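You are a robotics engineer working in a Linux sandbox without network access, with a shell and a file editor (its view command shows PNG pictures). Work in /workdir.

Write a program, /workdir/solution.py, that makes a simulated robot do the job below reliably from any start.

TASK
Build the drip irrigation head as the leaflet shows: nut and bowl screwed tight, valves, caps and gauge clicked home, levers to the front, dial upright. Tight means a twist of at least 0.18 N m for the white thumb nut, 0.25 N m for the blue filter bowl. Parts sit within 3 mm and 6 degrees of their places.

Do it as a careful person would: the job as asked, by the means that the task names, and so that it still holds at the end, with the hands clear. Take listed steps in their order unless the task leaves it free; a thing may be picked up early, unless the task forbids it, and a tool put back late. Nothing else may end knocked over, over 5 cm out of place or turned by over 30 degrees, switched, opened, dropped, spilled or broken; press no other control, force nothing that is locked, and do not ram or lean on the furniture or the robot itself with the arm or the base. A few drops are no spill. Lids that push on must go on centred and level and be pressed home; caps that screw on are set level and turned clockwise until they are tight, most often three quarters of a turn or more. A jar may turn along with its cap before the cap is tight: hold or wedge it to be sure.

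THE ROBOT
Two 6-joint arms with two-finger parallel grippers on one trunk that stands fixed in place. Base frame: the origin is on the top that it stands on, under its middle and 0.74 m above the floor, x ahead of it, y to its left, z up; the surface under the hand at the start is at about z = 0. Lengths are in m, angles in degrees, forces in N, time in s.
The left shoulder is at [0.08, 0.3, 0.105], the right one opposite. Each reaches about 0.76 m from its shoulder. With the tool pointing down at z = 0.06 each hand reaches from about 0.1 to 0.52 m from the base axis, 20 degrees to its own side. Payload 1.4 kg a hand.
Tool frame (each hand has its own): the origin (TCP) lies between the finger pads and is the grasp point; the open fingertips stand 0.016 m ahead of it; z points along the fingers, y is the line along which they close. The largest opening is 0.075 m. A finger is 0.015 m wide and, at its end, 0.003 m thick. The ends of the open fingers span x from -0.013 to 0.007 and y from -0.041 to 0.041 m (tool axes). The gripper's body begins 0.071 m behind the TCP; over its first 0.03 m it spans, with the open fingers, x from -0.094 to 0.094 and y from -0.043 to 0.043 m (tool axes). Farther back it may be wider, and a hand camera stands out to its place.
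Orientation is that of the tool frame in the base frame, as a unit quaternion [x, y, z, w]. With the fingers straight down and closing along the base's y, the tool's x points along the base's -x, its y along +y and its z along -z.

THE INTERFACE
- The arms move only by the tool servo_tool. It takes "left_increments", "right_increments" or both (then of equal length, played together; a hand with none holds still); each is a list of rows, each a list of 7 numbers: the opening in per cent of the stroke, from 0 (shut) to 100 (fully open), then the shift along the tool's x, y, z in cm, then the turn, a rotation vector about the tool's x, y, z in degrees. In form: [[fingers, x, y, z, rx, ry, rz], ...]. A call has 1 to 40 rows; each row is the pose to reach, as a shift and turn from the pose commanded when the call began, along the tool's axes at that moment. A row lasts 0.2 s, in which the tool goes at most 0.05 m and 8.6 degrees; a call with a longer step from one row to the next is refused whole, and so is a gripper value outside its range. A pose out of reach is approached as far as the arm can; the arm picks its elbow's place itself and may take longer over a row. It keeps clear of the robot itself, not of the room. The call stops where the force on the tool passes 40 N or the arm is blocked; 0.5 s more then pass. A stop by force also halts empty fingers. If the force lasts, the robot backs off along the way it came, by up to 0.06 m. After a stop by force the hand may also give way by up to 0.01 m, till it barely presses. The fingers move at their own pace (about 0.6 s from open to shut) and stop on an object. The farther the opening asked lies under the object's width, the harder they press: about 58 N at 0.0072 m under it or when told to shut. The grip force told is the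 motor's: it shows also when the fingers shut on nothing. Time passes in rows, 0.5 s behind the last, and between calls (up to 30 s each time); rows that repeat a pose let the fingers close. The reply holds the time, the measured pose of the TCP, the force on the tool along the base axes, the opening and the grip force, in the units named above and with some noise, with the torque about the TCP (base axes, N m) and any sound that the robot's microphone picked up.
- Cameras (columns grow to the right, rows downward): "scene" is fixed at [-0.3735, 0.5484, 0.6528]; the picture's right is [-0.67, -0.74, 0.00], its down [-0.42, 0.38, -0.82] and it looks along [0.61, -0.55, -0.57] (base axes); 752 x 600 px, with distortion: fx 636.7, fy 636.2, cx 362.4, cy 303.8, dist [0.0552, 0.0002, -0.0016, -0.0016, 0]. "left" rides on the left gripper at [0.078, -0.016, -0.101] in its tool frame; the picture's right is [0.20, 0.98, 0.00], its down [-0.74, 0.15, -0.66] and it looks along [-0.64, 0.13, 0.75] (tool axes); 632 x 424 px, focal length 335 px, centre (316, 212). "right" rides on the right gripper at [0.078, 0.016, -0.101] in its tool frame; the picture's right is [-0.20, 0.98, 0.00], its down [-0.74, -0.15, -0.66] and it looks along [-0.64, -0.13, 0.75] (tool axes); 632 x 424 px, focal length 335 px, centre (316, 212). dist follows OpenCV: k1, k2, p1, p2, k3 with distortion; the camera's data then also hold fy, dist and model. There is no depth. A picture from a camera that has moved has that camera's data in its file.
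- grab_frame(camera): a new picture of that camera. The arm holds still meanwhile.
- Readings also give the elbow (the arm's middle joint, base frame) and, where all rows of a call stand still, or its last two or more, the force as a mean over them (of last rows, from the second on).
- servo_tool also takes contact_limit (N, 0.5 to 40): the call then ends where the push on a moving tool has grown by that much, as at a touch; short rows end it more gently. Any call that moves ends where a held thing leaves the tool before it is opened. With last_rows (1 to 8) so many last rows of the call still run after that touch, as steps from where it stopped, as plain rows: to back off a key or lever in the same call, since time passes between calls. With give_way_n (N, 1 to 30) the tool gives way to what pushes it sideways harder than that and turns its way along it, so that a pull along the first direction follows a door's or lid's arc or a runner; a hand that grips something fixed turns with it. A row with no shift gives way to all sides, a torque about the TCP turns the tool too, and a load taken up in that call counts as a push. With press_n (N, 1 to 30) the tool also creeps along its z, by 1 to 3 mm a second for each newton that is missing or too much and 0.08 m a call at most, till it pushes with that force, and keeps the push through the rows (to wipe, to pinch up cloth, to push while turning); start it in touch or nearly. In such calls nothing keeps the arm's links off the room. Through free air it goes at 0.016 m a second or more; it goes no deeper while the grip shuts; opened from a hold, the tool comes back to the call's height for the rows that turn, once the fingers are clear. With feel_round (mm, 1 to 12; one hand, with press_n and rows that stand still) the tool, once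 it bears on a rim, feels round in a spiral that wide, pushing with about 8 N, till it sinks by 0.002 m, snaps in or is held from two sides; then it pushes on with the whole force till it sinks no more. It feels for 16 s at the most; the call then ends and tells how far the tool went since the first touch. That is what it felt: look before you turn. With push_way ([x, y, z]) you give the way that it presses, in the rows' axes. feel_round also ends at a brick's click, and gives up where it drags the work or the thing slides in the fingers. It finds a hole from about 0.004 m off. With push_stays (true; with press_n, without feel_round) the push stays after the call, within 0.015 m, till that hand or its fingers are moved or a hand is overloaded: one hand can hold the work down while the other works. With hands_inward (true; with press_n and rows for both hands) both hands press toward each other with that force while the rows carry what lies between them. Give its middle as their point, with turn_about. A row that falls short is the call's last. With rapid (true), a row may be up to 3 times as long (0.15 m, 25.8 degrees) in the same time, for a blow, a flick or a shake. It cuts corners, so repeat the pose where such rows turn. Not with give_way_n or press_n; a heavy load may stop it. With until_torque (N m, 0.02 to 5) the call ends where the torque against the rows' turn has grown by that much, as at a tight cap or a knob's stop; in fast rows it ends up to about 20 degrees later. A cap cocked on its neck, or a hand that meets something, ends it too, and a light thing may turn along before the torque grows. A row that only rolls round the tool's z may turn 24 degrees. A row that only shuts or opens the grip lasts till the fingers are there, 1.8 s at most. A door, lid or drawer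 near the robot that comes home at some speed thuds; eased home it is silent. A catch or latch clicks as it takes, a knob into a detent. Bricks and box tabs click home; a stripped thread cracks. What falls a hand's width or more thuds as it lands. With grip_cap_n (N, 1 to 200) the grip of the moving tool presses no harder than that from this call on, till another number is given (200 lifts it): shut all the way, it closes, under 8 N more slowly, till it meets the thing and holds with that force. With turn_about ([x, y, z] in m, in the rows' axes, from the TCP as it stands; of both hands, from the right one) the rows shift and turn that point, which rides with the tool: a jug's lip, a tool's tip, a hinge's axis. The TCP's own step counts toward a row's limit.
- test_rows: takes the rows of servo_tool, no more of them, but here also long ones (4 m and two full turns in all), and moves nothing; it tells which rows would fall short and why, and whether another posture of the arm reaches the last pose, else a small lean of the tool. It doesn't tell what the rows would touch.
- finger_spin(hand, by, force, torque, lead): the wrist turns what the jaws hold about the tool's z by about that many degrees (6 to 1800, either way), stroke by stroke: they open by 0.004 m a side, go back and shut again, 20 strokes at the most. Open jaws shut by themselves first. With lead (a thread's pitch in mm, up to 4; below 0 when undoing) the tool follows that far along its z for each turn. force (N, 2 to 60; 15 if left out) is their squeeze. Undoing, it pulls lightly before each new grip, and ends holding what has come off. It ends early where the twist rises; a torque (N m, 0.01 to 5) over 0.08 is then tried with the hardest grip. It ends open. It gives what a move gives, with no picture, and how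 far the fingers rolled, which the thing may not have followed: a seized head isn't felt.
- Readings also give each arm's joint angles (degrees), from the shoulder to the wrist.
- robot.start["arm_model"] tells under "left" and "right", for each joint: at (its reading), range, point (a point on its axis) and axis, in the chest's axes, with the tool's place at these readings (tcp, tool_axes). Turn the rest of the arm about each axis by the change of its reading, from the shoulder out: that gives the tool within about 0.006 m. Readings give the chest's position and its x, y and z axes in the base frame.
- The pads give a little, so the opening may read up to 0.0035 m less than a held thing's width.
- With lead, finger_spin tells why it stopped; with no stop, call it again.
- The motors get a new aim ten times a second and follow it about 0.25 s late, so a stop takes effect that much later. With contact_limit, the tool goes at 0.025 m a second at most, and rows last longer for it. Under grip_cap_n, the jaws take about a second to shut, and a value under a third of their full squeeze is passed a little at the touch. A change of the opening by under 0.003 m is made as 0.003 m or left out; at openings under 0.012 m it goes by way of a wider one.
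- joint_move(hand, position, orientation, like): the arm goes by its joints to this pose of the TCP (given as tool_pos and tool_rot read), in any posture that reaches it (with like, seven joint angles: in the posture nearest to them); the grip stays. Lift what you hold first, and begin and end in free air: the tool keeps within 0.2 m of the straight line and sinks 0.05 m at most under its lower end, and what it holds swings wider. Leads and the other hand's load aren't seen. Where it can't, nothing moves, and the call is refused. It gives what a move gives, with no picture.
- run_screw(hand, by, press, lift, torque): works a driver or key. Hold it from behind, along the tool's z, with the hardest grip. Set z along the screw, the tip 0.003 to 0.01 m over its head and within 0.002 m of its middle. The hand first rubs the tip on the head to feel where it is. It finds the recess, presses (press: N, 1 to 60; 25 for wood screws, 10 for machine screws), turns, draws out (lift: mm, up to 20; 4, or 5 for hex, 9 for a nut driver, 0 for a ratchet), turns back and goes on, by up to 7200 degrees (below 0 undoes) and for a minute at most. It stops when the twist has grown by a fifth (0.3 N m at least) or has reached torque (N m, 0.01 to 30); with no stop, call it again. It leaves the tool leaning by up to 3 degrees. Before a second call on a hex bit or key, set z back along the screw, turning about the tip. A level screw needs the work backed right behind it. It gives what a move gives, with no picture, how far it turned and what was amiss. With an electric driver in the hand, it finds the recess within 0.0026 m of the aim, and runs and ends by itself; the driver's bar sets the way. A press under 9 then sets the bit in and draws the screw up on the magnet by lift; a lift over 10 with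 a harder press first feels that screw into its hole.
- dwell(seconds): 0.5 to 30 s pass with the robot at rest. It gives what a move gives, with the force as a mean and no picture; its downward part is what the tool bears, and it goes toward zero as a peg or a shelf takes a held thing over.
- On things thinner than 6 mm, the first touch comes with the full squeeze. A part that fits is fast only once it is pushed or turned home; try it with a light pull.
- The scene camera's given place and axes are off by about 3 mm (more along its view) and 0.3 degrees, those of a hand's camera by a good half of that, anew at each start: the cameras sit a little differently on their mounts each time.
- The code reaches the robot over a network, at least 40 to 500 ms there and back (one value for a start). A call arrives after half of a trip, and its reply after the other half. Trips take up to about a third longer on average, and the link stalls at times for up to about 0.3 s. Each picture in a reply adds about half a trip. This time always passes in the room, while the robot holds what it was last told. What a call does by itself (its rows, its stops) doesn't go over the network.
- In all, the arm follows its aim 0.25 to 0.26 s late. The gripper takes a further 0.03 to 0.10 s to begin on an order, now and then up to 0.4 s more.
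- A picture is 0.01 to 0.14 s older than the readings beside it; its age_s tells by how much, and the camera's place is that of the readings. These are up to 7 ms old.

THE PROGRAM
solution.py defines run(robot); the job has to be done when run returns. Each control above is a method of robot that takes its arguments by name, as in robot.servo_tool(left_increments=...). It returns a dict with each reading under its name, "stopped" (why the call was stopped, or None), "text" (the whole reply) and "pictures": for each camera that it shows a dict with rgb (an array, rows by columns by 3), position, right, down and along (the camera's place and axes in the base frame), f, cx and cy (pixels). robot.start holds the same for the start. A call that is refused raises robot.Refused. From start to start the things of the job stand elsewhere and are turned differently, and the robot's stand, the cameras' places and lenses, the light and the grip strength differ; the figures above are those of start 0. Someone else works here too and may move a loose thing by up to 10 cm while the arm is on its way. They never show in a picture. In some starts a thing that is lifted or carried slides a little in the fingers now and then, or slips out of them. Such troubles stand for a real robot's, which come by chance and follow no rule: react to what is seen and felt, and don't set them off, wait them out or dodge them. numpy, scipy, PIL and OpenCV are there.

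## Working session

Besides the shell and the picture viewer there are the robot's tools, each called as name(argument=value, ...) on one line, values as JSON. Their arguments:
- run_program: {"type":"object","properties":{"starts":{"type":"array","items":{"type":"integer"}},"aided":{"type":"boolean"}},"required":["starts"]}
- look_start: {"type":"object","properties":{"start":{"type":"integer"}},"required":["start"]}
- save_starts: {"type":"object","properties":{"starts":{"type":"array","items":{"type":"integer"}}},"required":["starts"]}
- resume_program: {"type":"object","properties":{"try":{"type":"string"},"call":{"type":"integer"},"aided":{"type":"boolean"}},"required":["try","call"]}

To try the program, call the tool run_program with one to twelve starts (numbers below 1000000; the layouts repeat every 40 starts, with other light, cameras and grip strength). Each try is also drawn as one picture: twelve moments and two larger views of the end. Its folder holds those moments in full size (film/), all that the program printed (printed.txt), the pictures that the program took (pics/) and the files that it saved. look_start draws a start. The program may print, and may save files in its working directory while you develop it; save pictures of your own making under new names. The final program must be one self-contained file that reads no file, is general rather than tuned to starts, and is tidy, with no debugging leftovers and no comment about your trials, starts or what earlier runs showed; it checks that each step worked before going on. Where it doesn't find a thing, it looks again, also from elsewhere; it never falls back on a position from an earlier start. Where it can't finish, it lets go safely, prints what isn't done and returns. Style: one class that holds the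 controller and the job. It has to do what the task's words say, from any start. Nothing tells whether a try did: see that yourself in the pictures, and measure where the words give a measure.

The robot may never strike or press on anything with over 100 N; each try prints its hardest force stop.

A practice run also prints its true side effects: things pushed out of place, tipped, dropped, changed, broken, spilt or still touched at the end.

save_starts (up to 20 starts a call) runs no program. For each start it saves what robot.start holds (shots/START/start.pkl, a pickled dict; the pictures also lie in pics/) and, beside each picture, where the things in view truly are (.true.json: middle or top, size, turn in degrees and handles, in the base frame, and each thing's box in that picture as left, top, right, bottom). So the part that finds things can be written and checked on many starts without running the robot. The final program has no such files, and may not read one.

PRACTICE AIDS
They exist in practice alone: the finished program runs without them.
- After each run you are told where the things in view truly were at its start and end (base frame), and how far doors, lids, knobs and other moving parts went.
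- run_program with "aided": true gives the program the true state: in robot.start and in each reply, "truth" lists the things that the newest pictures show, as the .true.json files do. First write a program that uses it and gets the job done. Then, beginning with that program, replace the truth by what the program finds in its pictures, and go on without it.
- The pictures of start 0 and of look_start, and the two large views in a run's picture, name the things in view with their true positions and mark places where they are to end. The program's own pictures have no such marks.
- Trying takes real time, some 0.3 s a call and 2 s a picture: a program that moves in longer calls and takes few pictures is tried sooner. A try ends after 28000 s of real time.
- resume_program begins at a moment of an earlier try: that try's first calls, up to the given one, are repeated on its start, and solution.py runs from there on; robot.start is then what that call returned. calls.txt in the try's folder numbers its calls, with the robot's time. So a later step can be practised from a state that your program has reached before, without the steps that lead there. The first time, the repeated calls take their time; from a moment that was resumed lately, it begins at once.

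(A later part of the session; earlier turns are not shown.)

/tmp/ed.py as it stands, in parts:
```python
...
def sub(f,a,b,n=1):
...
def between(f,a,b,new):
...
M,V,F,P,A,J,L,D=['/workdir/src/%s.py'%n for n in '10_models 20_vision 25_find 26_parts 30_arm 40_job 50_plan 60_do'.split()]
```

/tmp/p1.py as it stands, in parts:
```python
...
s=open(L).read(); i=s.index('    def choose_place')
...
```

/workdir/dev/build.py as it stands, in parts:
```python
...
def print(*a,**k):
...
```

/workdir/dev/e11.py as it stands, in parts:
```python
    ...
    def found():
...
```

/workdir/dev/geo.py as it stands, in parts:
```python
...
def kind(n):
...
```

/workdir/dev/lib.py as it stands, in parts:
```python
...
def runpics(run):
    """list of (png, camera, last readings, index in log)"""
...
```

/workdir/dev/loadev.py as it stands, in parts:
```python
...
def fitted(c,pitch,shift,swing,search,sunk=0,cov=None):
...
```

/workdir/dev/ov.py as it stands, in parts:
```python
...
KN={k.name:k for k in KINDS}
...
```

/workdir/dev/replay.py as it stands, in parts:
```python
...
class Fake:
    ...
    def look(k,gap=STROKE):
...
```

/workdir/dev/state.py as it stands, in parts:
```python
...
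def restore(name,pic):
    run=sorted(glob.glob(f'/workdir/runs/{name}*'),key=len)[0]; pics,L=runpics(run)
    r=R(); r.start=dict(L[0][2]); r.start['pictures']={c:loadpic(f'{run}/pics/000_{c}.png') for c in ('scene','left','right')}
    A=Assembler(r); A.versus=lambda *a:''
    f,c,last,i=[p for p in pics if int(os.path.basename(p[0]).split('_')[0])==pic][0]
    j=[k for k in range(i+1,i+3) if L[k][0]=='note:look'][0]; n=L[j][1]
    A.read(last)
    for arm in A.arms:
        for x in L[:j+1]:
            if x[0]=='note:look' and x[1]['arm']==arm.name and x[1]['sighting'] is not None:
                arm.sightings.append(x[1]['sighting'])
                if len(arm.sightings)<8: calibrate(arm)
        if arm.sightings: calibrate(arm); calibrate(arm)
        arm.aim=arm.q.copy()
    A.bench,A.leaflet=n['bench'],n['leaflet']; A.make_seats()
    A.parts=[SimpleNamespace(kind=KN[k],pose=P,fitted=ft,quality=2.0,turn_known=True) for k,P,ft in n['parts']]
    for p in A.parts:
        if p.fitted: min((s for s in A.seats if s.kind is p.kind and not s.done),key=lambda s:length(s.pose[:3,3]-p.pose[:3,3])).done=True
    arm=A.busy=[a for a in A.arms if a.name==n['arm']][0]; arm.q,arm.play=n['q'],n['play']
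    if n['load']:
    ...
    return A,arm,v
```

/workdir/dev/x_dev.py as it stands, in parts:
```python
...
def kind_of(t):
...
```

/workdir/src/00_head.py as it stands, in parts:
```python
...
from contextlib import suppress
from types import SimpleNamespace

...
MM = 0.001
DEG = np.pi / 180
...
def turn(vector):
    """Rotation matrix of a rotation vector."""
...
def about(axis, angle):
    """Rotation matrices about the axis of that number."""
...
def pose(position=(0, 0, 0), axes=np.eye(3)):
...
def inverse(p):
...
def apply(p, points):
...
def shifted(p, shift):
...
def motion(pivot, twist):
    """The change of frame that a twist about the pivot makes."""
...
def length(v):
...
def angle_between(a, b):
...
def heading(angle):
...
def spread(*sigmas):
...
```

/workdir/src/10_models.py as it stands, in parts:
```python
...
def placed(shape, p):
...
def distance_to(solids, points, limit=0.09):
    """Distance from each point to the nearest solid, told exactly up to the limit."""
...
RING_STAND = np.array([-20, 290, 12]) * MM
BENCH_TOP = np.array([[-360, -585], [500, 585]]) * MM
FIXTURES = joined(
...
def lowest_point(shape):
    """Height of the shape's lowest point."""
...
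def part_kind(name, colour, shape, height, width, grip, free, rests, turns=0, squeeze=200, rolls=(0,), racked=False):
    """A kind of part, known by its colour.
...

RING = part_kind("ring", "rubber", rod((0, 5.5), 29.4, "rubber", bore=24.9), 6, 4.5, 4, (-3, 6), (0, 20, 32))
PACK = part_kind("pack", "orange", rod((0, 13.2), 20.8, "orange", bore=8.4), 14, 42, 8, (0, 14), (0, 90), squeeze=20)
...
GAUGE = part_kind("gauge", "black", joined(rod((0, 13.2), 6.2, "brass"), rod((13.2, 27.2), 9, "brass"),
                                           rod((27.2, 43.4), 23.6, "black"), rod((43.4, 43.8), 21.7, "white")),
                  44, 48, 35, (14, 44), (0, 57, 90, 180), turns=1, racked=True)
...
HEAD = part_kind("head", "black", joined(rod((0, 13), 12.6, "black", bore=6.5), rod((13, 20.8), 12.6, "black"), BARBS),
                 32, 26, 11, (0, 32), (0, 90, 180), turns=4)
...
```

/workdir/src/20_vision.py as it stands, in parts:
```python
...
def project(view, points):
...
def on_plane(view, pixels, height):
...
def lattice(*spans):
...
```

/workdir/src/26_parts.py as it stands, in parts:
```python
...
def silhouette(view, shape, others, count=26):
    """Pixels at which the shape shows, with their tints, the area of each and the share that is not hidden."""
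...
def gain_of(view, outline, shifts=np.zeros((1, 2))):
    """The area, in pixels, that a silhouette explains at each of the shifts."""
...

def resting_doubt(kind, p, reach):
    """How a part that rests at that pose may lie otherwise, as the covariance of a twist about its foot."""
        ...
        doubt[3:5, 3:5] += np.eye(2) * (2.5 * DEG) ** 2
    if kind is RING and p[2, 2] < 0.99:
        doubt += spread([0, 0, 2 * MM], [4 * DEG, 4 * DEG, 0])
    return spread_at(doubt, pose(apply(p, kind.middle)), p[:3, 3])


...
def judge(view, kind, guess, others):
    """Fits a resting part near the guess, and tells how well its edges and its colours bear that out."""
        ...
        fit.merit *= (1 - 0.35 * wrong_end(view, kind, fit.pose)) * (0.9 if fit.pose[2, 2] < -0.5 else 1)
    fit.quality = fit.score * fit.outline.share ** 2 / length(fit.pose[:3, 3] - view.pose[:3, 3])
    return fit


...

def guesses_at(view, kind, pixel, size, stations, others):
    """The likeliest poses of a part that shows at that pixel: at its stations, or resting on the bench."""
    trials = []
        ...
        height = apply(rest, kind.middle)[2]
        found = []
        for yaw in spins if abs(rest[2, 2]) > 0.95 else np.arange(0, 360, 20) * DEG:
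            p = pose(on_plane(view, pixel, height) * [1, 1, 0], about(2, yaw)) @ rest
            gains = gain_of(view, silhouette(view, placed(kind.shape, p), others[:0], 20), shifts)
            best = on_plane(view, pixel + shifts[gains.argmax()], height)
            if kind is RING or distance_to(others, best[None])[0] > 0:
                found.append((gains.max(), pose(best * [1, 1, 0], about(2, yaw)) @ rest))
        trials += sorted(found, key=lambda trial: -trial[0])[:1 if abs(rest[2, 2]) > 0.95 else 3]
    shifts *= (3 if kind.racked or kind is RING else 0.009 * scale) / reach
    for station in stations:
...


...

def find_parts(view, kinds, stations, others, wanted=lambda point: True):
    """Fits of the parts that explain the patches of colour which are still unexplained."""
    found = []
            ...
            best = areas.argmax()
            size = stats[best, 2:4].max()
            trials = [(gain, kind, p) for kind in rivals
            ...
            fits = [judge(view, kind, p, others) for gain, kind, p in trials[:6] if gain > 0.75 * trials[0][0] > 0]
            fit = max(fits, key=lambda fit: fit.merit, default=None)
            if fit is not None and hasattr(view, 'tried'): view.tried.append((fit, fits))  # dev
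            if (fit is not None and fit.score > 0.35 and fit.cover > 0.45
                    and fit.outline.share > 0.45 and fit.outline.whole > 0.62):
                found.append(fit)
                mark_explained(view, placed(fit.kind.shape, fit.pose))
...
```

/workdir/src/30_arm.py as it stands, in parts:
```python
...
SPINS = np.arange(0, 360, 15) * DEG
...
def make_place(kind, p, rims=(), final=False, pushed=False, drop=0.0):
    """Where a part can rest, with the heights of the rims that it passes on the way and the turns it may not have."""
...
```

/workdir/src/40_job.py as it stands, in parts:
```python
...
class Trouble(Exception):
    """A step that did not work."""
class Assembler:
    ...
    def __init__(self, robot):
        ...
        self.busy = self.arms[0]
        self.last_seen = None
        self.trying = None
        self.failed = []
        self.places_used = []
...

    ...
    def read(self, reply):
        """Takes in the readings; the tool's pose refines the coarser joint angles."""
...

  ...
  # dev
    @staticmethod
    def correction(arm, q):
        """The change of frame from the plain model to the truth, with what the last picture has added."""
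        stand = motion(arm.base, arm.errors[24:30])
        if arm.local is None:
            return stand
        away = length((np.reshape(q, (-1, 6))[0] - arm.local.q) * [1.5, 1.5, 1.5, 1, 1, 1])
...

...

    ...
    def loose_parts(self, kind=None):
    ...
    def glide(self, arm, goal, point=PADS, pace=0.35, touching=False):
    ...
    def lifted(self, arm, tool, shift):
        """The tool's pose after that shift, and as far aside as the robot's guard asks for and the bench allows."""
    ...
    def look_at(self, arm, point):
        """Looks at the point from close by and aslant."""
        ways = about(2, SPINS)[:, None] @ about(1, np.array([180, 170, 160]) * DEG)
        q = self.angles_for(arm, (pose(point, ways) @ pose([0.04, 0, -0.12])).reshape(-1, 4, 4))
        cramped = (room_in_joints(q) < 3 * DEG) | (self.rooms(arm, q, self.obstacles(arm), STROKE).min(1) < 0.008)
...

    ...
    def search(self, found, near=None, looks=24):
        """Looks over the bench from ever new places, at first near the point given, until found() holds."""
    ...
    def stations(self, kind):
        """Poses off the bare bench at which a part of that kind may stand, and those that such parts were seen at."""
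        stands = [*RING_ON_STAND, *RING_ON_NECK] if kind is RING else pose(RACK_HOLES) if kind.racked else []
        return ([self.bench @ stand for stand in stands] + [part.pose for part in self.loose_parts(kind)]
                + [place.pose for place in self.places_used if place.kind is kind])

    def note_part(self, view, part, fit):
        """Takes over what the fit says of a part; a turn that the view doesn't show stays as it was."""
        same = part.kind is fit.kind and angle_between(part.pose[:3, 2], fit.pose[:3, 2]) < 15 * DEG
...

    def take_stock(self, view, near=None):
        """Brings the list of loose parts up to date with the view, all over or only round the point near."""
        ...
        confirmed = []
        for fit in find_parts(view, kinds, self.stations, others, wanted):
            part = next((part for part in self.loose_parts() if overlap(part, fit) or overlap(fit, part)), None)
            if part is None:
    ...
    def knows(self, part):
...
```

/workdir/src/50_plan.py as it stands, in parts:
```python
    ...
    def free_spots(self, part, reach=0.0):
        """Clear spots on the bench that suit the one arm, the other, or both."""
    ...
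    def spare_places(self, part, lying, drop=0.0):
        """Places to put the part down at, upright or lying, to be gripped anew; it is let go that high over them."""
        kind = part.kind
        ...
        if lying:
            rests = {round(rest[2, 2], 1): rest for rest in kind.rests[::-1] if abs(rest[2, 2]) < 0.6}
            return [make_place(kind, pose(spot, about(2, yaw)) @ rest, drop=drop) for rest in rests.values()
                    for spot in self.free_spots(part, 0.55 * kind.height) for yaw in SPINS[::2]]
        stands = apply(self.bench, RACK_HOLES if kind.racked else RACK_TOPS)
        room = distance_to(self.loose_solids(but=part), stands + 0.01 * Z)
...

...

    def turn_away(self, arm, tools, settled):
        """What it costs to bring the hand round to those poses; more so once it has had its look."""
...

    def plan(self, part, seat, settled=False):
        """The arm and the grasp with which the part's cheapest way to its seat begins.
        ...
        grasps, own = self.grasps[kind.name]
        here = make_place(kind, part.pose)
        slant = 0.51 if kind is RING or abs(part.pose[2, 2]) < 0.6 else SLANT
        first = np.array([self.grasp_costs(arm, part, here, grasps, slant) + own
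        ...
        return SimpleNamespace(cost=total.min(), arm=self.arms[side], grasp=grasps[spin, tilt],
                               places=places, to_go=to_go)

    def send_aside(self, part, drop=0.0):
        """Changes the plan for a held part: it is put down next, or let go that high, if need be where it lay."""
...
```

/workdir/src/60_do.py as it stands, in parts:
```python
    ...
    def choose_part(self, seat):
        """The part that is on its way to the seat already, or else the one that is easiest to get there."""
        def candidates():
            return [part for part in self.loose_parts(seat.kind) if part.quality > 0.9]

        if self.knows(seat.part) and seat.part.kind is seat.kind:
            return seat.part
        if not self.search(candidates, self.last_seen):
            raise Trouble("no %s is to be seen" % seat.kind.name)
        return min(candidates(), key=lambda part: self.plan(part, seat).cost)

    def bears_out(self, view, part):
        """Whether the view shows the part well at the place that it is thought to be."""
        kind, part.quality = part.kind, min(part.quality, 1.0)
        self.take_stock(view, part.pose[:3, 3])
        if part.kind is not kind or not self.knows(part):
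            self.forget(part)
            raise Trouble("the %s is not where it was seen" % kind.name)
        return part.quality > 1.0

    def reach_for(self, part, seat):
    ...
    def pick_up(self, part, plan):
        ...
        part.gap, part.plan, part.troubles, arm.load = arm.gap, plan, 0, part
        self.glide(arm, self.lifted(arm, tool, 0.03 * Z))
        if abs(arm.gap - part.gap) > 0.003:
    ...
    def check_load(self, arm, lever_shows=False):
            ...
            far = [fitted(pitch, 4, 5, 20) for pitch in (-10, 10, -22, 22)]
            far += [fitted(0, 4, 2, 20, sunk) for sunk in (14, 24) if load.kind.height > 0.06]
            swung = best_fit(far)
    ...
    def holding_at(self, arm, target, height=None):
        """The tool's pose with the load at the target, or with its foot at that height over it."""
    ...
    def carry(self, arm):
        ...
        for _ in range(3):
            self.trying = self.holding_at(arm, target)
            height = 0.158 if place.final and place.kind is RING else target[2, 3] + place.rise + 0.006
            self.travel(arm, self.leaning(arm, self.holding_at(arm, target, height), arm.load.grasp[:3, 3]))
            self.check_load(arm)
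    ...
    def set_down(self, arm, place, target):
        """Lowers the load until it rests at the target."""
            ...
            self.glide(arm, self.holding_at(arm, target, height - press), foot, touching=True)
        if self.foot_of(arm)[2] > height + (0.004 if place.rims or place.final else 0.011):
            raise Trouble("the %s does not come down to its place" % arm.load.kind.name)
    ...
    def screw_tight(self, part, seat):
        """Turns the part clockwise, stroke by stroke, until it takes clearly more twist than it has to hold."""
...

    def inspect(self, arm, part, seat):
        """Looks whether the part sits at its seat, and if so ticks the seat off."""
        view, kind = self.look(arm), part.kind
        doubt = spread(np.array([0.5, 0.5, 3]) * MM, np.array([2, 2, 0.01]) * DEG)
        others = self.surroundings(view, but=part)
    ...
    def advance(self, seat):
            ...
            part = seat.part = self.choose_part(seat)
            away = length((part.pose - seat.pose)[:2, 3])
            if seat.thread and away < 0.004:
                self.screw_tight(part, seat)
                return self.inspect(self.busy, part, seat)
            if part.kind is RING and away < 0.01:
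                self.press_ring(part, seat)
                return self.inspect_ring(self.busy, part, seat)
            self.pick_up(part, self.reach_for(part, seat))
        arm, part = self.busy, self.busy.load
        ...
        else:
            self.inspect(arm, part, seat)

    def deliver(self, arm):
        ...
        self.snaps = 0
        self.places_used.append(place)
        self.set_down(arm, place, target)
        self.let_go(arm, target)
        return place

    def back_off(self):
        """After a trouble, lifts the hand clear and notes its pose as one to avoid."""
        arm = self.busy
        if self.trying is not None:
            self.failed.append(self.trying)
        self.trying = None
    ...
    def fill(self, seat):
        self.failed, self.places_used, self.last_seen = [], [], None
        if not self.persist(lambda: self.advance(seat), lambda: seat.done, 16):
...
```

View /workdir/v/a.png

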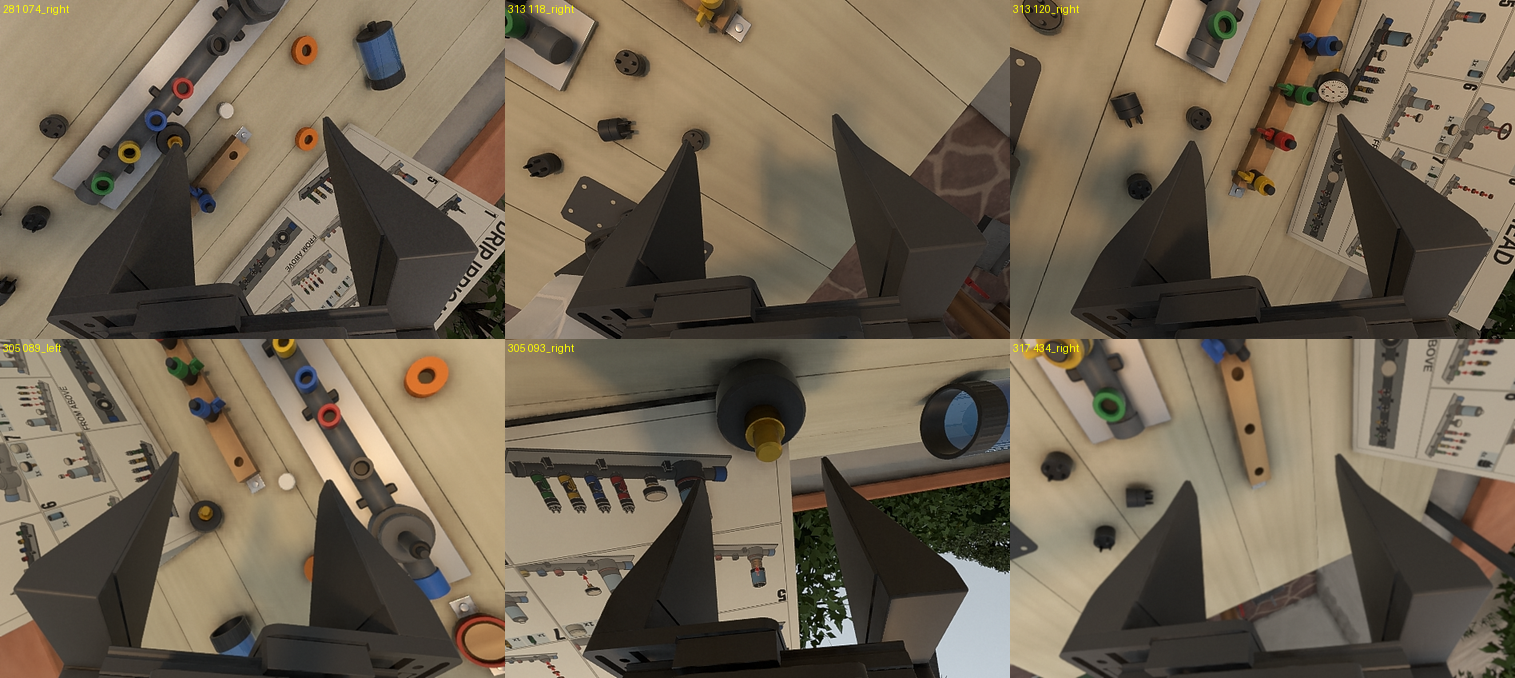

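```bash
cd /workdir && cp -r src src_bak_037 && cat /tmp/ed.py && cat > /tmp/e1.py <<'E'
exec(open('/tmp/ed.py').read())
# --- propped poses
sub(P,'''def resting_doubt(kind, p, reach):''','''def propped(kind, p):
    """Whether the part leans otherwise than it does on a level top."""
    tilts = [angle_between(rest[:3, 2], Z) for rest in kind.rests[:1 if kind is RING else None]]
    return np.abs(angle_between(p[:3, 2], Z) - np.array(tilts)).min() > 8 * DEG


def tipped(view, kind, p):
    """The pose tipped to all sides, with its middle at the same pixel and its lowest point at the same height."""
    middle, foot = apply(p, kind.middle), lowest_point(placed(kind.shape, p))
    for number, side in enumerate(heading(np.arange(12) * 30 * DEG)):
        leaning = motion(middle, np.r_[0, 0, 0, (14, 30)[number % 2] * DEG * side]) @ p
        height = middle[2] + foot - lowest_point(placed(kind.shape, leaning))
        yield shifted(leaning, on_plane(view, project(view, middle), height) - middle)


def resting_doubt(kind, p, reach):''')
sub(P,'''    if kind is RING and p[2, 2] < 0.99:
        doubt += spread([0, 0, 2 * MM], [4 * DEG, 4 * DEG, 0])
''','''    if propped(kind, p):
        doubt += spread([0, 0, 2 * MM], [4 * DEG, 4 * DEG, 0]) * (1 if kind is RING else 2.5)
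''')
sub(P,'''    """The likeliest poses of a part that shows at that pixel: at its stations, or resting on the bench."""''',
'''    """The likeliest poses of a part that shows at that pixel: at its stations, or resting on a level top."""''')
sub(P,'''            best = on_plane(view, pixel + shifts[gains.argmax()], height)
            if kind is RING or distance_to(others, best[None])[0] > 0:
                found.append((gains.max(), pose(best * [1, 1, 0], about(2, yaw)) @ rest))
''','''            middles = np.array([on_plane(view, pixel + shifts[gains.argmax()], height + top) for top in TOPS])
            borne = (distance_to(others, middles - (height + MM) * Z) < 0) | (TOPS == 0)
            for best in middles[borne & ((distance_to(others, middles) > 0) | (kind is RING))][:1]:
                found.append((gains.max(), pose(best - height * Z, about(2, yaw)) @ rest))
''')
sub(M,'''BENCH_TOP = ''','''TOPS = np.array([21.3, 7.1, 0]) * MM
BENCH_TOP = ''')
sub(P,'''def find_parts(view, kinds, stations, others, wanted=lambda point: True):
    """Fits of the parts that explain the patches of colour which are still unexplained."""''','''def find_parts(view, kinds, stations, others, wanted, fallen):
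    """Fits of the parts that explain the patches of colour which are still unexplained.

    Parts of the kind that may have fallen are also looked for leaning on something.
    """''')
sub(P,'''            fit = max(fits, key=lambda fit: fit.merit, default=None)
''','''            fits.sort(key=lambda fit: -fit.merit)
            if fits and fits[0].score < 0.7:
                fits += [judge(view, fallen, p, others) for fit in fits[:3] if fit.kind is fallen and fit.cover > 0.3
                         for p in tipped(view, fallen, fit.pose)]
            fit = max(fits, key=lambda fit: fit.merit, default=None)
''')
sub(P,'''    fit.quality = fit.score''','''    if kind is not RING and propped(kind, fit.pose):
        fit.merit *= 0.85
    fit.quality = fit.score''')
# --- stations, flag
sub(J,'''        self.last_seen = None
''','''        self.last_seen = None
        self.fallen = None
''')
sub(J,'''        return ([self.bench @ stand for stand in stands] + [part.pose for part in self.loose_parts(kind)]
                + [place.pose for place in self.places_used if place.kind is kind])
''','''        places = [place for place in self.places_used if place.kind is kind]
        hanging = [shifted(place.pose, (rim - 0.002 - place.pose[2, 3]) * Z)
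                   for place in places for rim in place.rims if kind is self.fallen]
        return ([self.bench @ stand for stand in stands] + [part.pose for part in self.loose_parts(kind)]
                + [place.pose for place in places] + hanging)
''')
sub(J,'''others, wanted):
            part = next''','''others, wanted, self.fallen):
            part = next''')
E
python3 /tmp/e1.py && grep -n "find_parts(" -r dev/*.py | head
```

```text
import re
def sub(f,a,b,n=1):
    s=open(f).read(); assert s.count(a)==n,(f,a[:60],s.count(a)); open(f,'w').write(s.replace(a,b))
def between(f,a,b,new):
    s=open(f).read(); i=s.index(a); j=s.index(b,i); open(f,'w').write(s[:i]+new+s[j:])
M,V,F,P,A,J,L,D=['/workdir/src/%s.py'%n for n in '10_models 20_vision 25_find 26_parts 30_arm 40_job 50_plan 60_do'.split()]
dev/det.py:12:    return find_parts(v,KINDS,stations_for(b),joined(known,unk))
```

```bash
cd /workdir && cat > /tmp/e2.py <<'E'
exec(open('/tmp/ed.py').read())
between(P,'def guesses_at(',"    shifts *= (3 if kind.racked",'''def guesses_at(view, kind, pixel, size, stations, others, tops):
    """The likeliest poses of a part that shows at that pixel: at its stations, or resting at the heights tops."""
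    trials = []
    scale = view.f / length(on_plane(view, pixel, 0.015) - view.pose[:3, 3])
    reach = 0.3 * max(kind.height, kind.width) * scale + 0.25 * size
    shifts = lattice(*[np.linspace(-reach, reach, 15)] * 2)
    spins = np.arange(0, 360 / kind.turns, 20) * DEG if kind.turns and kind is not GAUGE else np.zeros(1)
    for rest, top in product(kind.rests, tops):
        height = apply(rest, kind.middle)[2]
        found = []
        for yaw in spins if abs(rest[2, 2]) > 0.95 else np.arange(0, 360, 20) * DEG:
            p = pose(on_plane(view, pixel, top + height) - height * Z, about(2, yaw)) @ rest
            gains = gain_of(view, silhouette(view, placed(kind.shape, p), others[:0], 20), shifts)
            best = on_plane(view, pixel + shifts[gains.argmax()], top + height)
            room, room_below = distance_to(others, best - np.outer([0, height + MM], Z))
            if (kind is RING or room > 0) and (top == 0 or room_below < 0.004):
                found.append((gains.max(), pose(best - height * Z, about(2, yaw)) @ rest))
        trials += sorted(found, key=lambda trial: -trial[0])[:1 if abs(rest[2, 2]) > 0.95 else 3]
''')
sub('/workdir/src/00_head.py','from types import','from itertools import product\nfrom types import')
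between(P,'def find_parts(',"    found = []\n    for tint",'''def explain_patch(view, kinds, pixel, size, stations, others, fallen):
    """The fit that best explains a patch of colour, if any.

    A part of the kind that may have fallen is also looked for on the fixtures, and propped up by something.
    """
    trials = [(gain, kind, p) for kind in kinds for gain, p in
              guesses_at(view, kind, pixel, size, stations(kind), others, TOPS if kind is fallen else [0])]
    trials.sort(key=lambda trial: -trial[0])
    fits = [judge(view, kind, p, others) for gain, kind, p in trials[:6 if fallen is None else 10]
            if gain > 0.75 * trials[0][0] > 0]
    fits.sort(key=lambda fit: -fit.merit)
    if fits and fits[0].score < 0.7:
        fits += [judge(view, fallen, p, others) for fit in fits[:3] if fit.kind is fallen and fit.cover > 0.3
                 for p in tipped(view, fallen, fit.pose)]
    if fits and hasattr(view, 'tried'): view.tried.append((max(fits, key=lambda fit: fit.merit), fits))  # dev
    return max(fits, key=lambda fit: fit.merit, default=None)


def find_parts(view, kinds, stations, others, wanted, fallen):
    """Fits of the parts that explain the patches of colour which are still unexplained."""
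''')
between(P,"            size = stats[best, 2:4].max()","            if (fit is not None and fit.score > 0.35",
"            fit = explain_patch(view, rivals, centres[best], stats[best, 2:4].max(), stations, others, fallen)\n")
sub(M,"TOPS = np.array([21.3, 7.1, 0]) * MM","TOPS = np.array([0, 7.1, 21.3]) * MM")
E
python3 /tmp/e2.py && cd dev && cat > fal.py <<'E'
"""fal.py RUN_startS:kind:t0-t1 ...: detection of a fallen part in each picture against the truth"""
from state import *
import time
for a in sys.argv[1:]:
    run,name,span=a.split(':'); t0,t1=map(float,span.split('-')); kind=KN[name.replace('_',' ')]
    pics,L=runpics('/workdir/runs/'+run); print(a)
    ring=[t for n,k,r in L for t in (r.get('truth') or []) if 'ring' in t['name']][0]
    o=np.array([ring['centre'][0]+0.02,ring['centre'][1]-0.29,0])
    for f,c,r,i in [p for p in pics if t0<=p[2]['t']<=t1][:int(os.environ.get('N',7))]:
        pic=int(os.path.basename(f).split('_')[0]); A,arm,v=restore(run,pic)
        A.parts=[p for p in A.parts if p.fitted or p.kind is not kind or kind in (PACK,HEAD)]
        seat=[s for s in A.seats if s.kind is kind and not s.done][0]
        A.fallen=kind; A.places_used=[seat.final]; v.tried=[]; t=time.time(); A.take_stock(v); t=time.time()-t
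        tr=[x for x in A.truth or [] if kind_of(x) is kind]; out=[]
        for fit,fits in v.tried:
            if fit.kind is not kind or not tr: continue
            mid=apply(inverse(A.bench)@fit.pose,kind.middle+[-0.008*kind.lever,0,0]); x=min(tr,key=lambda x:length(x['centre']-o-mid))
            ok=fit.score>0.35 and fit.cover>0.45 and fit.outline.share>0.45 and fit.outline.whole>0.62
            d=(x['centre']-o-mid)/MM
            if ok or length(d)<40: out.append('%s d=%s tilt %.0f/%.0f s%.2f c%.2f q%.1f'%('OK' if ok else '--',d.round(0),np.arccos(fit.pose[2,2].clip(-1,1))/DEG,x['tilt'],fit.score,fit.cover,fit.quality))
        print('  %d %.1fs'%(pic,t),' | '.join(out))
E
(OMP_NUM_THREADS=1 python3 fal.py 037_start281:gauge:100-170 037_start305:gauge:150-260 037_start283:blue_valve:175-300 > /tmp/f1.txt 2>&1 &
OMP_NUM_THREADS=1 python3 fal.py 037_start281:blue_valve:385-500 037_start281:green_valve:925-1000 037_start305:yellow_valve:790-900 > /tmp/f2.txt 2>&1 &
OMP_NUM_THREADS=1 python3 fal.py 037_start305:green_valve:1290-1400 037_start317:blue_valve:330-500 037_start313:gauge:195-260 037_start280:nut:1425-1600 > /tmp/f3.txt 2>&1 & wait); cat /tmp/f[123].txt | cut -c1-200; nproc
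```

```text
037_start281:gauge:100-170
Traceback (most recent call last):
  File "/workdir/dev/fal.py", line 14, in <module>
    tr=[x for x in A.truth or [] if kind_of(x) is kind]; out=[]
                                    ^^^^^^^
NameError: name 'kind_of' is not defined. Did you mean: 'tint_of'?
037_start281:blue_valve:385-500
Traceback (most recent call last):
  File "/workdir/dev/fal.py", line 14, in <module>
    tr=[x for x in A.truth or [] if kind_of(x) is kind]; out=[]
                                    ^^^^^^^
NameError: name 'kind_of' is not defined. Did you mean: 'tint_of'?
037_start305:green_valve:1290-1400
Traceback (most recent call last):
  File "/workdir/dev/fal.py", line 14, in <module>
    tr=[x for x in A.truth or [] if kind_of(x) is kind]; out=[]
                                    ^^^^^^^
NameError: name 'kind_of' is not defined. Did you mean: 'tint_of'?
2
```

```bash
cd /workdir/dev && sed -i 's/^import time$/import time\nexec(open("x_dev.py").read().split("def true_origin")[0])/' fal.py && (OMP_NUM_THREADS=1 python3 fal.py 037_start281:gauge:100-170 037_start305:gauge:150-260 037_start283:blue_valve:175-300 037_start281:blue_valve:385-500 037_start281:green_valve:925-1000 > /tmp/f1.txt 2>&1 &
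OMP_NUM_THREADS=1 python3 fal.py  037_start305:yellow_valve:790-900 037_start305:green_valve:1290-1400 037_start317:blue_valve:330-500 037_start313:gauge:195-260 037_start280:nut:1425-1600 > /tmp/f2.txt 2>&1 & wait); cat /tmp/f[12].txt | cut -c1-200
```

```text
037_start281:gauge:100-170
  72 3.3s -- d=[ 0. -0.  0.] tilt 180/180 s0.95 c0.42 q0.0
  74 2.1s -- d=[-3.  2.  7.] tilt 180/180 s0.72 c0.67 q0.5
  77 4.0s OK d=[ 1. -0. -0.] tilt 179/180 s0.73 c0.71 q1.1
  79 5.0s -- d=[-7. -0.  6.] tilt 90/180 s0.36 c0.18 q0.5
  82 5.1s OK d=[0. 0. 1.] tilt 179/180 s0.66 c0.62 q0.8
  84 4.2s -- d=[-2.  0.  5.] tilt 91/180 s0.29 c0.54 q0.3 | -- d=[-2.  0.  5.] tilt 91/180 s0.31 c0.55 q0.3
  87 2.7s OK d=[-0. -0. -0.] tilt 180/180 s0.84 c0.49 q2.4
037_start305:gauge:150-260
  87 3.3s -- d=[ 1. -2.  7.] tilt 90/145 s0.34 c0.25 q0.0
  89 1.8s OK d=[-0.  0.  1.] tilt 148/145 s0.65 c0.74 q1.7
  93 0.5s 
  95 1.1s OK d=[-4.  1.  3.] tilt 148/145 s0.60 c0.63 q2.7
  99 1.3s OK d=[-4. -0.  3.] tilt 148/145 s0.66 c0.68 q2.0
  101 0.8s 
  103 1.9s OK d=[ 3.  1. -1.] tilt 137/145 s0.61 c0.75 q1.8
037_start283:blue_valve:175-300
  132 1.5s 
  135 0.9s 
  137 1.8s 
  139 0.3s 
  141 1.0s 
  144 1.1s 
  146 1.7s OK d=[-5. 20. 31.] tilt 17/18 s0.40 c0.49 q0.8
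037_start281:blue_valve:385-500
  232 5.2s OK d=[-20. -26.  31.] tilt 18/21 s0.47 c0.58 q0.8
  235 2.7s 
  237 2.4s 
  239 2.0s 
  241 2.3s 
  243 2.2s 
  246 0.7s 
037_start281:green_valve:925-1000
  515 3.4s OK d=[-0. -0.  1.] tilt 7/7 s0.73 c0.62 q2.3
  517 2.5s -- d=[-2.  0.  6.] tilt 3/7 s0.54 c0.28 q1.6 | -- d=[-2.  0.  6.] tilt 3/7 s0.54 c0.28 q1.6
  519 3.5s -- d=[  3. -11.  30.] tilt 2/7 s0.34 c0.38 q1.0
  521 2.1s -- d=[-0.  1. -3.] tilt 7/7 s0.62 c0.44 q1.7
  523 2.5s OK d=[ 0. -1. -3.] tilt 8/7 s0.73 c0.51 q2.0
  526 0.3s 
  528 0.3s 
037_start305:yellow_valve:790-900
  419 4.2s OK d=[-18.  10.  30.] tilt 14/16 s0.46 c0.51 q0.9
  421 4.1s -- d=[-2.  7. 31.] tilt 5/16 s0.48 c0.39 q1.2
  423 3.5s -- d=[ 3.  6. 31.] tilt 2/16 s0.38 c0.34 q1.1 | OK d=[ 0. 10. 53.] tilt 14/16 s0.46 c0.47 q0.7
  425 2.6s -- d=[ -8. -13.  30.] tilt 5/16 s0.35 c0.23 q1.0
  427 2.2s 
  429 2.9s 
  431 0.8s 
037_start305:green_valve:1290-1400
  651 2.9s OK d=[-4.  2.  7.] tilt 8/9 s0.65 c0.61 q1.8
  653 1.8s 
  655 2.5s -- d=[-1.  8. 31.] tilt 1/9 s0.36 c0.34 q0.9
  657 1.8s OK d=[ 1. -1. -2.] tilt 9/9 s0.73 c0.81 q2.2
  659 2.1s 
  661 1.4s 
  663 0.5s 
037_start317:blue_valve:330-500
  219 0.5s 
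  221 1.5s -- d=[ 2. -1.  0.] tilt 91/90 s0.74 c0.95 q0.1
  223 1.2s 
  225 0.7s 
  229 0.5s 
  232 0.1s 
  234 1.6s OK d=[ 1. -1. -0.] tilt 90/90 s0.65 c0.83 q1.7
037_start313:gauge:195-260
  111 1.9s 
  113 0.4s 
  116 1.1s 
  118 1.2s 
  120 2.7s OK d=[-0.  0.  0.] tilt 57/57 s0.72 c0.48 q1.6
  123 1.9s OK d=[-0. -0. -0.] tilt 57/57 s0.77 c0.57 q1.6
  125 2.1s OK d=[-0. -0. -0.] tilt 57/57 s0.74 c0.57 q1.6
037_start280:nut:1425-1600
  622 3.2s 
  624 2.9s 
  627 4.3s 
  629 3.4s 
  631 2.9s 
  633 0.3s 
  635 2.1s 
```

```bash
cd /workdir && cat > /tmp/e3.py <<'E'
exec(open('/tmp/ed.py').read())
sub(M,'''RING = part_kind(''','''COCKED = pose(axes=np.array([np.eye(3)] + [turn(tilt * DEG * side) for tilt, count in ((9, 6), (19, 10))
                                           for side in heading(np.arange(count) * 360 / count * DEG)]))
RING = part_kind(''')
between(J,"        hanging = [","\n    def note_part",'''        caught = [p for place in places for rim in place.rims if kind is self.fallen
                  for p in pose(np.r_[place.pose[:2, 3], rim - 0.003]) @ COCKED]
        return ([self.bench @ stand for stand in stands] + [part.pose for part in self.loose_parts(kind)]
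                + [place.pose for place in places] + caught)
''')
E
python3 /tmp/e3.py; cd dev; (OMP_NUM_THREADS=1 python3 fal.py 037_start283:blue_valve:175-300 037_start281:blue_valve:385-500 037_start281:green_valve:925-1000 > /tmp/f1.txt 2>&1 &
OMP_NUM_THREADS=1 python3 fal.py  037_start305:yellow_valve:790-900 037_start305:green_valve:1290-1400 037_start282:pack:470-480 037_start304:pack:180-200  037_start306:pack:260-270 > /tmp/f2.txt 2>&1 & wait); cat /tmp/f[12].txt | cut -c1-200;  OMP_NUM_THREADS=1 python3 pp.py 3 0.7 037_start283:132,135,137,141,144,146
```

```text
037_start283:blue_valve:175-300
  132 1.5s 
  135 1.4s -- d=[ 0. -0. -1.] tilt 18/18 s0.81 c0.21 q2.4
  137 2.7s -- d=[-2. -6. -1.] tilt 18/18 s0.68 c0.23 q1.9 | -- d=[-2. -6. -1.] tilt 18/18 s0.68 c0.23 q1.9
  139 0.3s 
  141 1.0s 
  144 1.2s 
  146 2.0s OK d=[ 1. -2. -1.] tilt 18/18 s0.73 c0.50 q2.2
037_start281:blue_valve:385-500
  232 5.7s OK d=[ 1.  2. -2.] tilt 21/21 s0.78 c0.63 q2.2
  235 3.0s -- d=[ 0.  3. -2.] tilt 21/21 s0.75 c0.37 q2.2
  237 2.5s 
  239 2.0s 
  241 1.6s OK d=[ 1.  2. -3.] tilt 20/21 s0.70 c0.48 q2.1
  243 2.1s 
  246 0.8s 
037_start281:green_valve:925-1000
  515 4.2s OK d=[ 2.  1. -2.] tilt 8/7 s0.75 c0.60 q2.4
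  517 3.4s -- d=[ 2.  0. -2.] tilt 5/7 s0.58 c0.30 q1.8 | -- d=[ 2.  0. -2.] tilt 5/7 s0.58 c0.30 q1.8
  519 3.5s -- d=[ 0.  1. -1.] tilt 8/7 s0.59 c0.45 q2.1 | -- d=[ 0.  1. -1.] tilt 8/7 s0.59 c0.45 q2.1
  521 2.4s -- d=[-0.  1. -3.] tilt 8/7 s0.61 c0.43 q1.7
  523 2.1s OK d=[ 0. -1. -4.] tilt 7/7 s0.71 c0.53 q2.0
  526 0.3s 
  528 0.3s 
037_start305:yellow_valve:790-900
  419 3.7s OK d=[ 0. -0.  1.] tilt 16/16 s0.82 c0.59 q2.3
  421 3.6s -- d=[ 2. -1. -4.] tilt 16/16 s0.82 c0.29 q2.4 | -- d=[ 2. -1. -4.] tilt 16/16 s0.82 c0.29 q2.4
  423 3.0s -- d=[ 1. -1. -4.] tilt 16/16 s0.83 c0.31 q2.7 | -- d=[ 1. -1. -4.] tilt 16/16 s0.83 c0.31 q2.7
  425 2.7s -- d=[ 1.  0. -4.] tilt 17/16 s0.77 c0.32 q2.7
  427 1.9s -- d=[-0. -4. -0.] tilt 17/16 s0.72 c0.37 q2.1
  429 2.6s 
  431 0.7s 
037_start305:green_valve:1290-1400
  651 3.0s OK d=[ 2. -1. -2.] tilt 10/9 s0.73 c0.59 q2.2
  653 2.2s -- d=[ 0. -0. -3.] tilt 11/9 s0.66 c0.37 q2.5
  655 2.9s -- d=[ 1. -1. -4.] tilt 9/9 s0.72 c0.34 q2.2 | -- d=[ 1. -1. -4.] tilt 9/9 s0.72 c0.34 q2.2
  657 2.5s OK d=[ 1. -1. -2.] tilt 9/9 s0.75 c0.81 q2.3
  659 2.1s 
  661 1.3s 
  663 0.5s 
037_start282:pack:470-480
037_start304:pack:180-200
  115 1.2s OK d=[0. 1. 0.] tilt 0/0 s0.84 c0.95 q3.7 | OK d=[-0.  0.  0.] tilt 0/0 s0.80 c0.92 q4.1
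037_start306:pack:260-270
6
```

View /workdir/v/a.png

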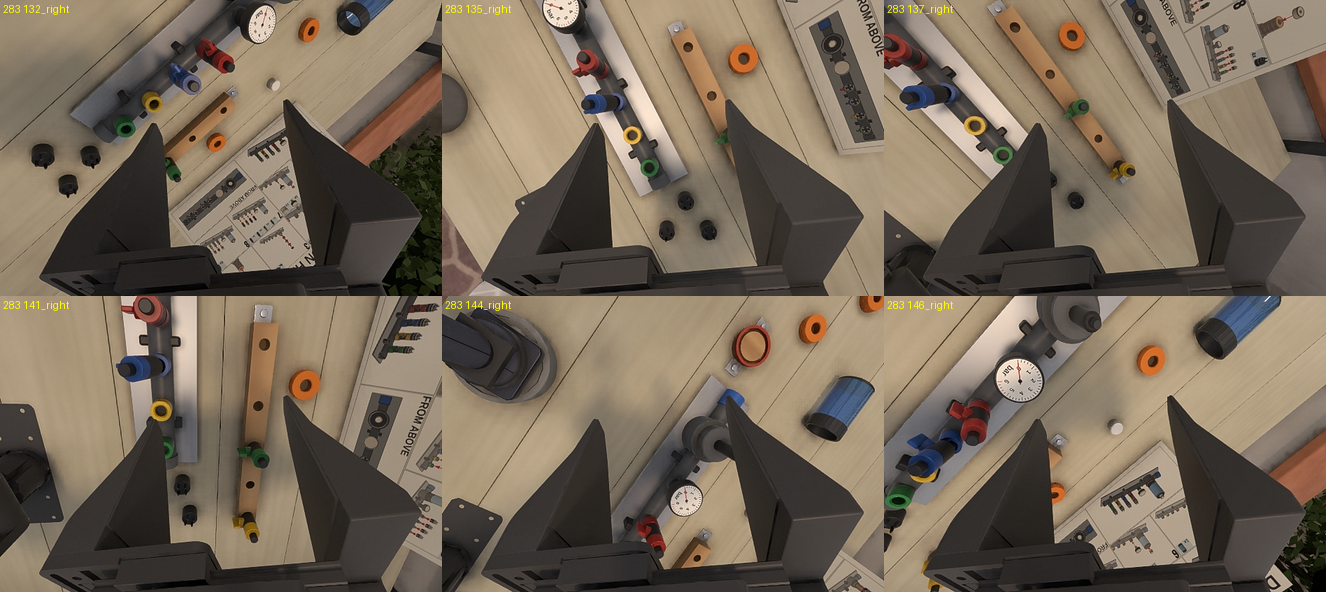

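```bash
cd /workdir && cat > /tmp/e4.py <<'E'
exec(open('/tmp/ed.py').read())
sub(P,'''            if (fit is not None and fit.score > 0.35 and fit.cover > 0.45
                    and fit.outline.share > 0.45 and fit.outline.whole > 0.62):
''','''            if (fit is not None and fit.score > 0.35 and fit.outline.share > 0.45 and fit.outline.whole > 0.62
                    and fit.cover > (0.15 if fit.kind is fallen and fit.score > 0.65 else 0.45)):
''')
sub(J,'''        ways = about(2, SPINS)[:, None] @ about(1, np.array([180, 170, 160]) * DEG)
''','''        ways = about(2, SPINS)[:, None] @ about(1, np.arange(180, 155 if point[2] < 0.07 else 125, -10) * DEG)
''')
# planning
sub(L,'''            rests = {round(rest[2, 2], 1): rest for rest in kind.rests[::-1] if abs(rest[2, 2]) < 0.6}
            return [make_place(kind, pose(spot, about(2, yaw)) @ rest, drop=drop) for rest in rests.values()
                    for spot in self.free_spots(part, 0.55 * kind.height) for yaw in SPINS[::2]]
''','''            rests = {round(rest[2, 2], 1): rest for rest in kind.rests[::-1] if rest[2, 2] < 0.6}
            return [make_place(kind, pose(spot, about(2, yaw)) @ rest, drop=drop) for rest in rests.values()
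                    for spot in self.free_spots(part, 0.55 * kind.height)
                    for yaw in SPINS[::2 if rest[2, 2] > -0.9 else len(SPINS)]]
''')
sub(L,'''to put the part down at, upright or lying, to be gripped anew; it is let go that high over them."""''',
'''to put the part down at, upright or not, to be gripped anew; it is let go that high over them."""''')
sub(L,'''        here = make_place(kind, part.pose)
''','''        here = make_place(kind, part.pose, seat.loose.rims if self.on_seat(part, seat) else ())
''')
sub(L,'''places=places, to_go=to_go)

    def send_aside''','''places=places, to_go=to_go, rise=max(here.rise, 0.03))

    def send_aside''')
sub(L,'''    def turn_away(self''','''    @staticmethod
    def on_seat(part, seat):
        """Whether the part has come to rest over the seat, be it properly or caught on a rim."""
        return length((part.pose - seat.pose)[:2, 3]) < 0.015 and part.pose[2, 3] > seat.pose[2, 3] - 0.005

    def turn_away(self''')
# doing
between(D,'''        """The part that is on its way''','''    def bears_out''','''        """The part that is on its way to the seat already, or else the one that is easiest to get there.

        One that has gone missing is looked for first, on the seat too if it was lost there.
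        """
        def candidates():
            return [part for part in self.loose_parts(seat.kind) if part.quality > 0.9]

        missing, seat.part = seat.part, None
        if self.knows(missing) and missing.kind is seat.kind:
            return missing
        if missing is not None and self.last_seen is not None:
            if length((self.last_seen - seat.pose[:3, 3])[:2]) < 0.06:
                self.take_stock(self.look_at(self.busy, apply(seat.loose.pose, seat.kind.middle)))
            self.search(self.all_found, self.last_seen, 4)
        if not self.search(candidates, self.last_seen):
            raise Trouble("no %s is to be seen" % seat.kind.name)
        return min(candidates(), key=lambda part: (not self.on_seat(part, seat), self.plan(part, seat).cost))

''')
sub(D,'''self.glide(arm, self.lifted(arm, tool, 0.03 * Z))''','''self.glide(arm, self.lifted(arm, tool, plan.rise * Z))''')
sub(D,'''            self.trying = self.holding_at(arm, target)
            height =''','''            self.trying = self.holding_at(arm, target)
            self.places_used += [place] * all(place is not used for used in self.places_used)
            height =''')
sub(D,'''        self.places_used.append(place)
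        self.set_down(arm, place, target)
''','''        try:
            self.set_down(arm, place, target)
        except Trouble:
            if arm.load is not None and place.rims:
                self.glide(arm, self.holding_at(arm, target, target[2, 3] + place.rise), arm.load.grasp[:3, 3], touching=True)
            raise
''')
sub(D,'''(0.004 if place.rims or place.final else 0.011):''','''(0.004 if place.rims or place.final else 0.011 * (1 + arm.load.troubles)):''')
sub(D,'''            away = length((part.pose - seat.pose)[:2, 3])
            if seat.thread and away < 0.004:
                self.screw_tight(part, seat)
                return self.inspect(self.busy, part, seat)
''','''            away = length((part.pose - seat.pose)[:2, 3])
            set_on = away < 0.004 and self.on_seat(part, seat) and part.pose[2, 3] < seat.loose.pose[2, 3] + 0.005
            if set_on and seat.thread:
                self.screw_tight(part, seat)
                return self.inspect(self.look(self.busy), part, seat)
            if set_on and part.kind is PACK:
                return self.inspect(self.look_at(self.busy, seat.pose[:3, 3]), part, seat)
''')
sub(D,'''    def inspect(self, arm, part, seat):
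        """Looks whether the part sits at its seat, and if so ticks the seat off."""
        view, kind = self.look(arm), part.kind
''','''    def inspect(self, view, part, seat):
        """Ticks the seat off if the view shows the part sitting there."""
        kind = part.kind
''')
sub(D,'''            self.inspect(arm, part, seat)''','''            self.inspect(self.look(arm), part, seat)''')
sub(D,'''        arm = self.busy
        if self.trying is not None:''','''        arm = self.busy
        self.fallen = next((seat.kind for seat in self.seats if not seat.done), None)
        if self.trying is not None:''')
sub(D,'''self.failed, self.places_used, self.last_seen = [], [], None''','''self.failed, self.places_used, self.last_seen, self.fallen = [], [], None, None''')
sub(D,'''            far += [fitted(0, 4, 2, 20, sunk)''','''            far += [fitted(0, 4, 2, 20, sunk)''')
E
python3 /tmp/e4.py; cat dev/loadev.py | head -40; grep -n "DROP blue" -A24 runs/037_start317/dbg.txt | tail -9 | cut -c1-200; cd dev; OMP_NUM_THREADS=1 python3 at.py 4 0.6 037_start317:270-345
```

```text
from ov import *
S=pickle.load(open('/tmp/loadset.pkl','rb'))
def ctx(s):
    n=s['n']; v=view_of(s['f'],n); v.robot=n['robot']
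    others=joined(placed(FIXTURES,n['bench']),*[placed(KN[k].shape,P) for k,P,_ in n['parts']],n['robot'],n['leaflet'])
    return v,n['tool'],others,KN[n['load'][0]],n['load'][1]
def err(s,k,P): return (s['centre']-apply(P,k.middle+[-0.008*k.lever,0,0]))/MM
def fitted(c,pitch,shift,swing,search,sunk=0,cov=None):
    view,tool,others,kind,gripped=c
    guess = tool @ motion(PADS, np.r_[0, 0, 0, pitch * DEG * Y]) @ gripped @ pose(-sunk * MM * Z)
    D=spread([shift * MM, 0.5 * MM, shift * MM], np.array([0.5, swing, 0.5]) * DEG)
    if cov is not None: D[:3,:3]=cov
    doubt = spread_at(D, tool @ pose(PADS), guess[:3, 3])
    doubt[3:, 3:] += np.outer(guess[:3, 2], guess[:3, 2]) * (4 * DEG * kind.lever) ** 2
    return fit_model(view, in_shadow(kind.shape), guess, doubt, others, search)
if __name__=='__main__':
    R=[]
    for i,s in enumerate(S):
        c=ctx(s); v,tool,_,k,g=c; a,b=fitted(c,0,0.8,1.2,0),fitted(c,0,4,2,28)
        ray=unit(apply(tool@g,k.middle)-v.pose[:3,3])
        R.append(dict(i=i,kind=k.name.split()[-1],e0=err(s,k,tool@g),ea=err(s,k,a.pose),eb=err(s,k,b.pose),sa=a.score,sb=b.score,ray=ray,tool=tool[:3,:3],pa=a.pose,pb=b.pose))
    pickle.dump(R,open('/tmp/loadres.pkl','wb'))
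58-  to spare [ 398.83 -200.97    8.  ] lean 45
59-  load 0.12 1.1 [-0.73  0.1  -0.39  0.03  0.02  0.02] slid 0.15 [-0.57  0.25  2.29  0.07  1.9   0.05] | T d=[ 10. -23.   8.] yaw -17 tilt 57 z 32
60-  over rim 22 [-0.07 -0.2  18.03  0.58 -0.48 -0.05]
61-  sunk 0 [ 0.7   0.03  2.29  0.52 -0.56  0.02] -0.40000000000000013 | T d=[  9. -22.  10.] yaw -17 tilt 57 z 16
62-  down [ 0.7   0.03  2.29  0.52 -0.56  0.02] 1.2 | T d=[  9. -22.  10.] yaw -17 tilt 57 z 16
63-  down [ 1.99  1.07  1.6   0.55 -0.6   0.02] 0.1 | T d=[ 11. -21.   9.] yaw -17 tilt 57 z 16
64-  down [ 0.64 -1.9  -1.22 -0.08 -0.61  0.16] 1.0 | T d=[  9. -23.   7.] yaw -17 tilt 58 z 13
65-Trouble: the blue valve does not show clearly.
66-    look right score 0.60 n 50 reach 6 surprise 1.6 moved [ 0.  0. -0.  0.  0.  0.]
14
```

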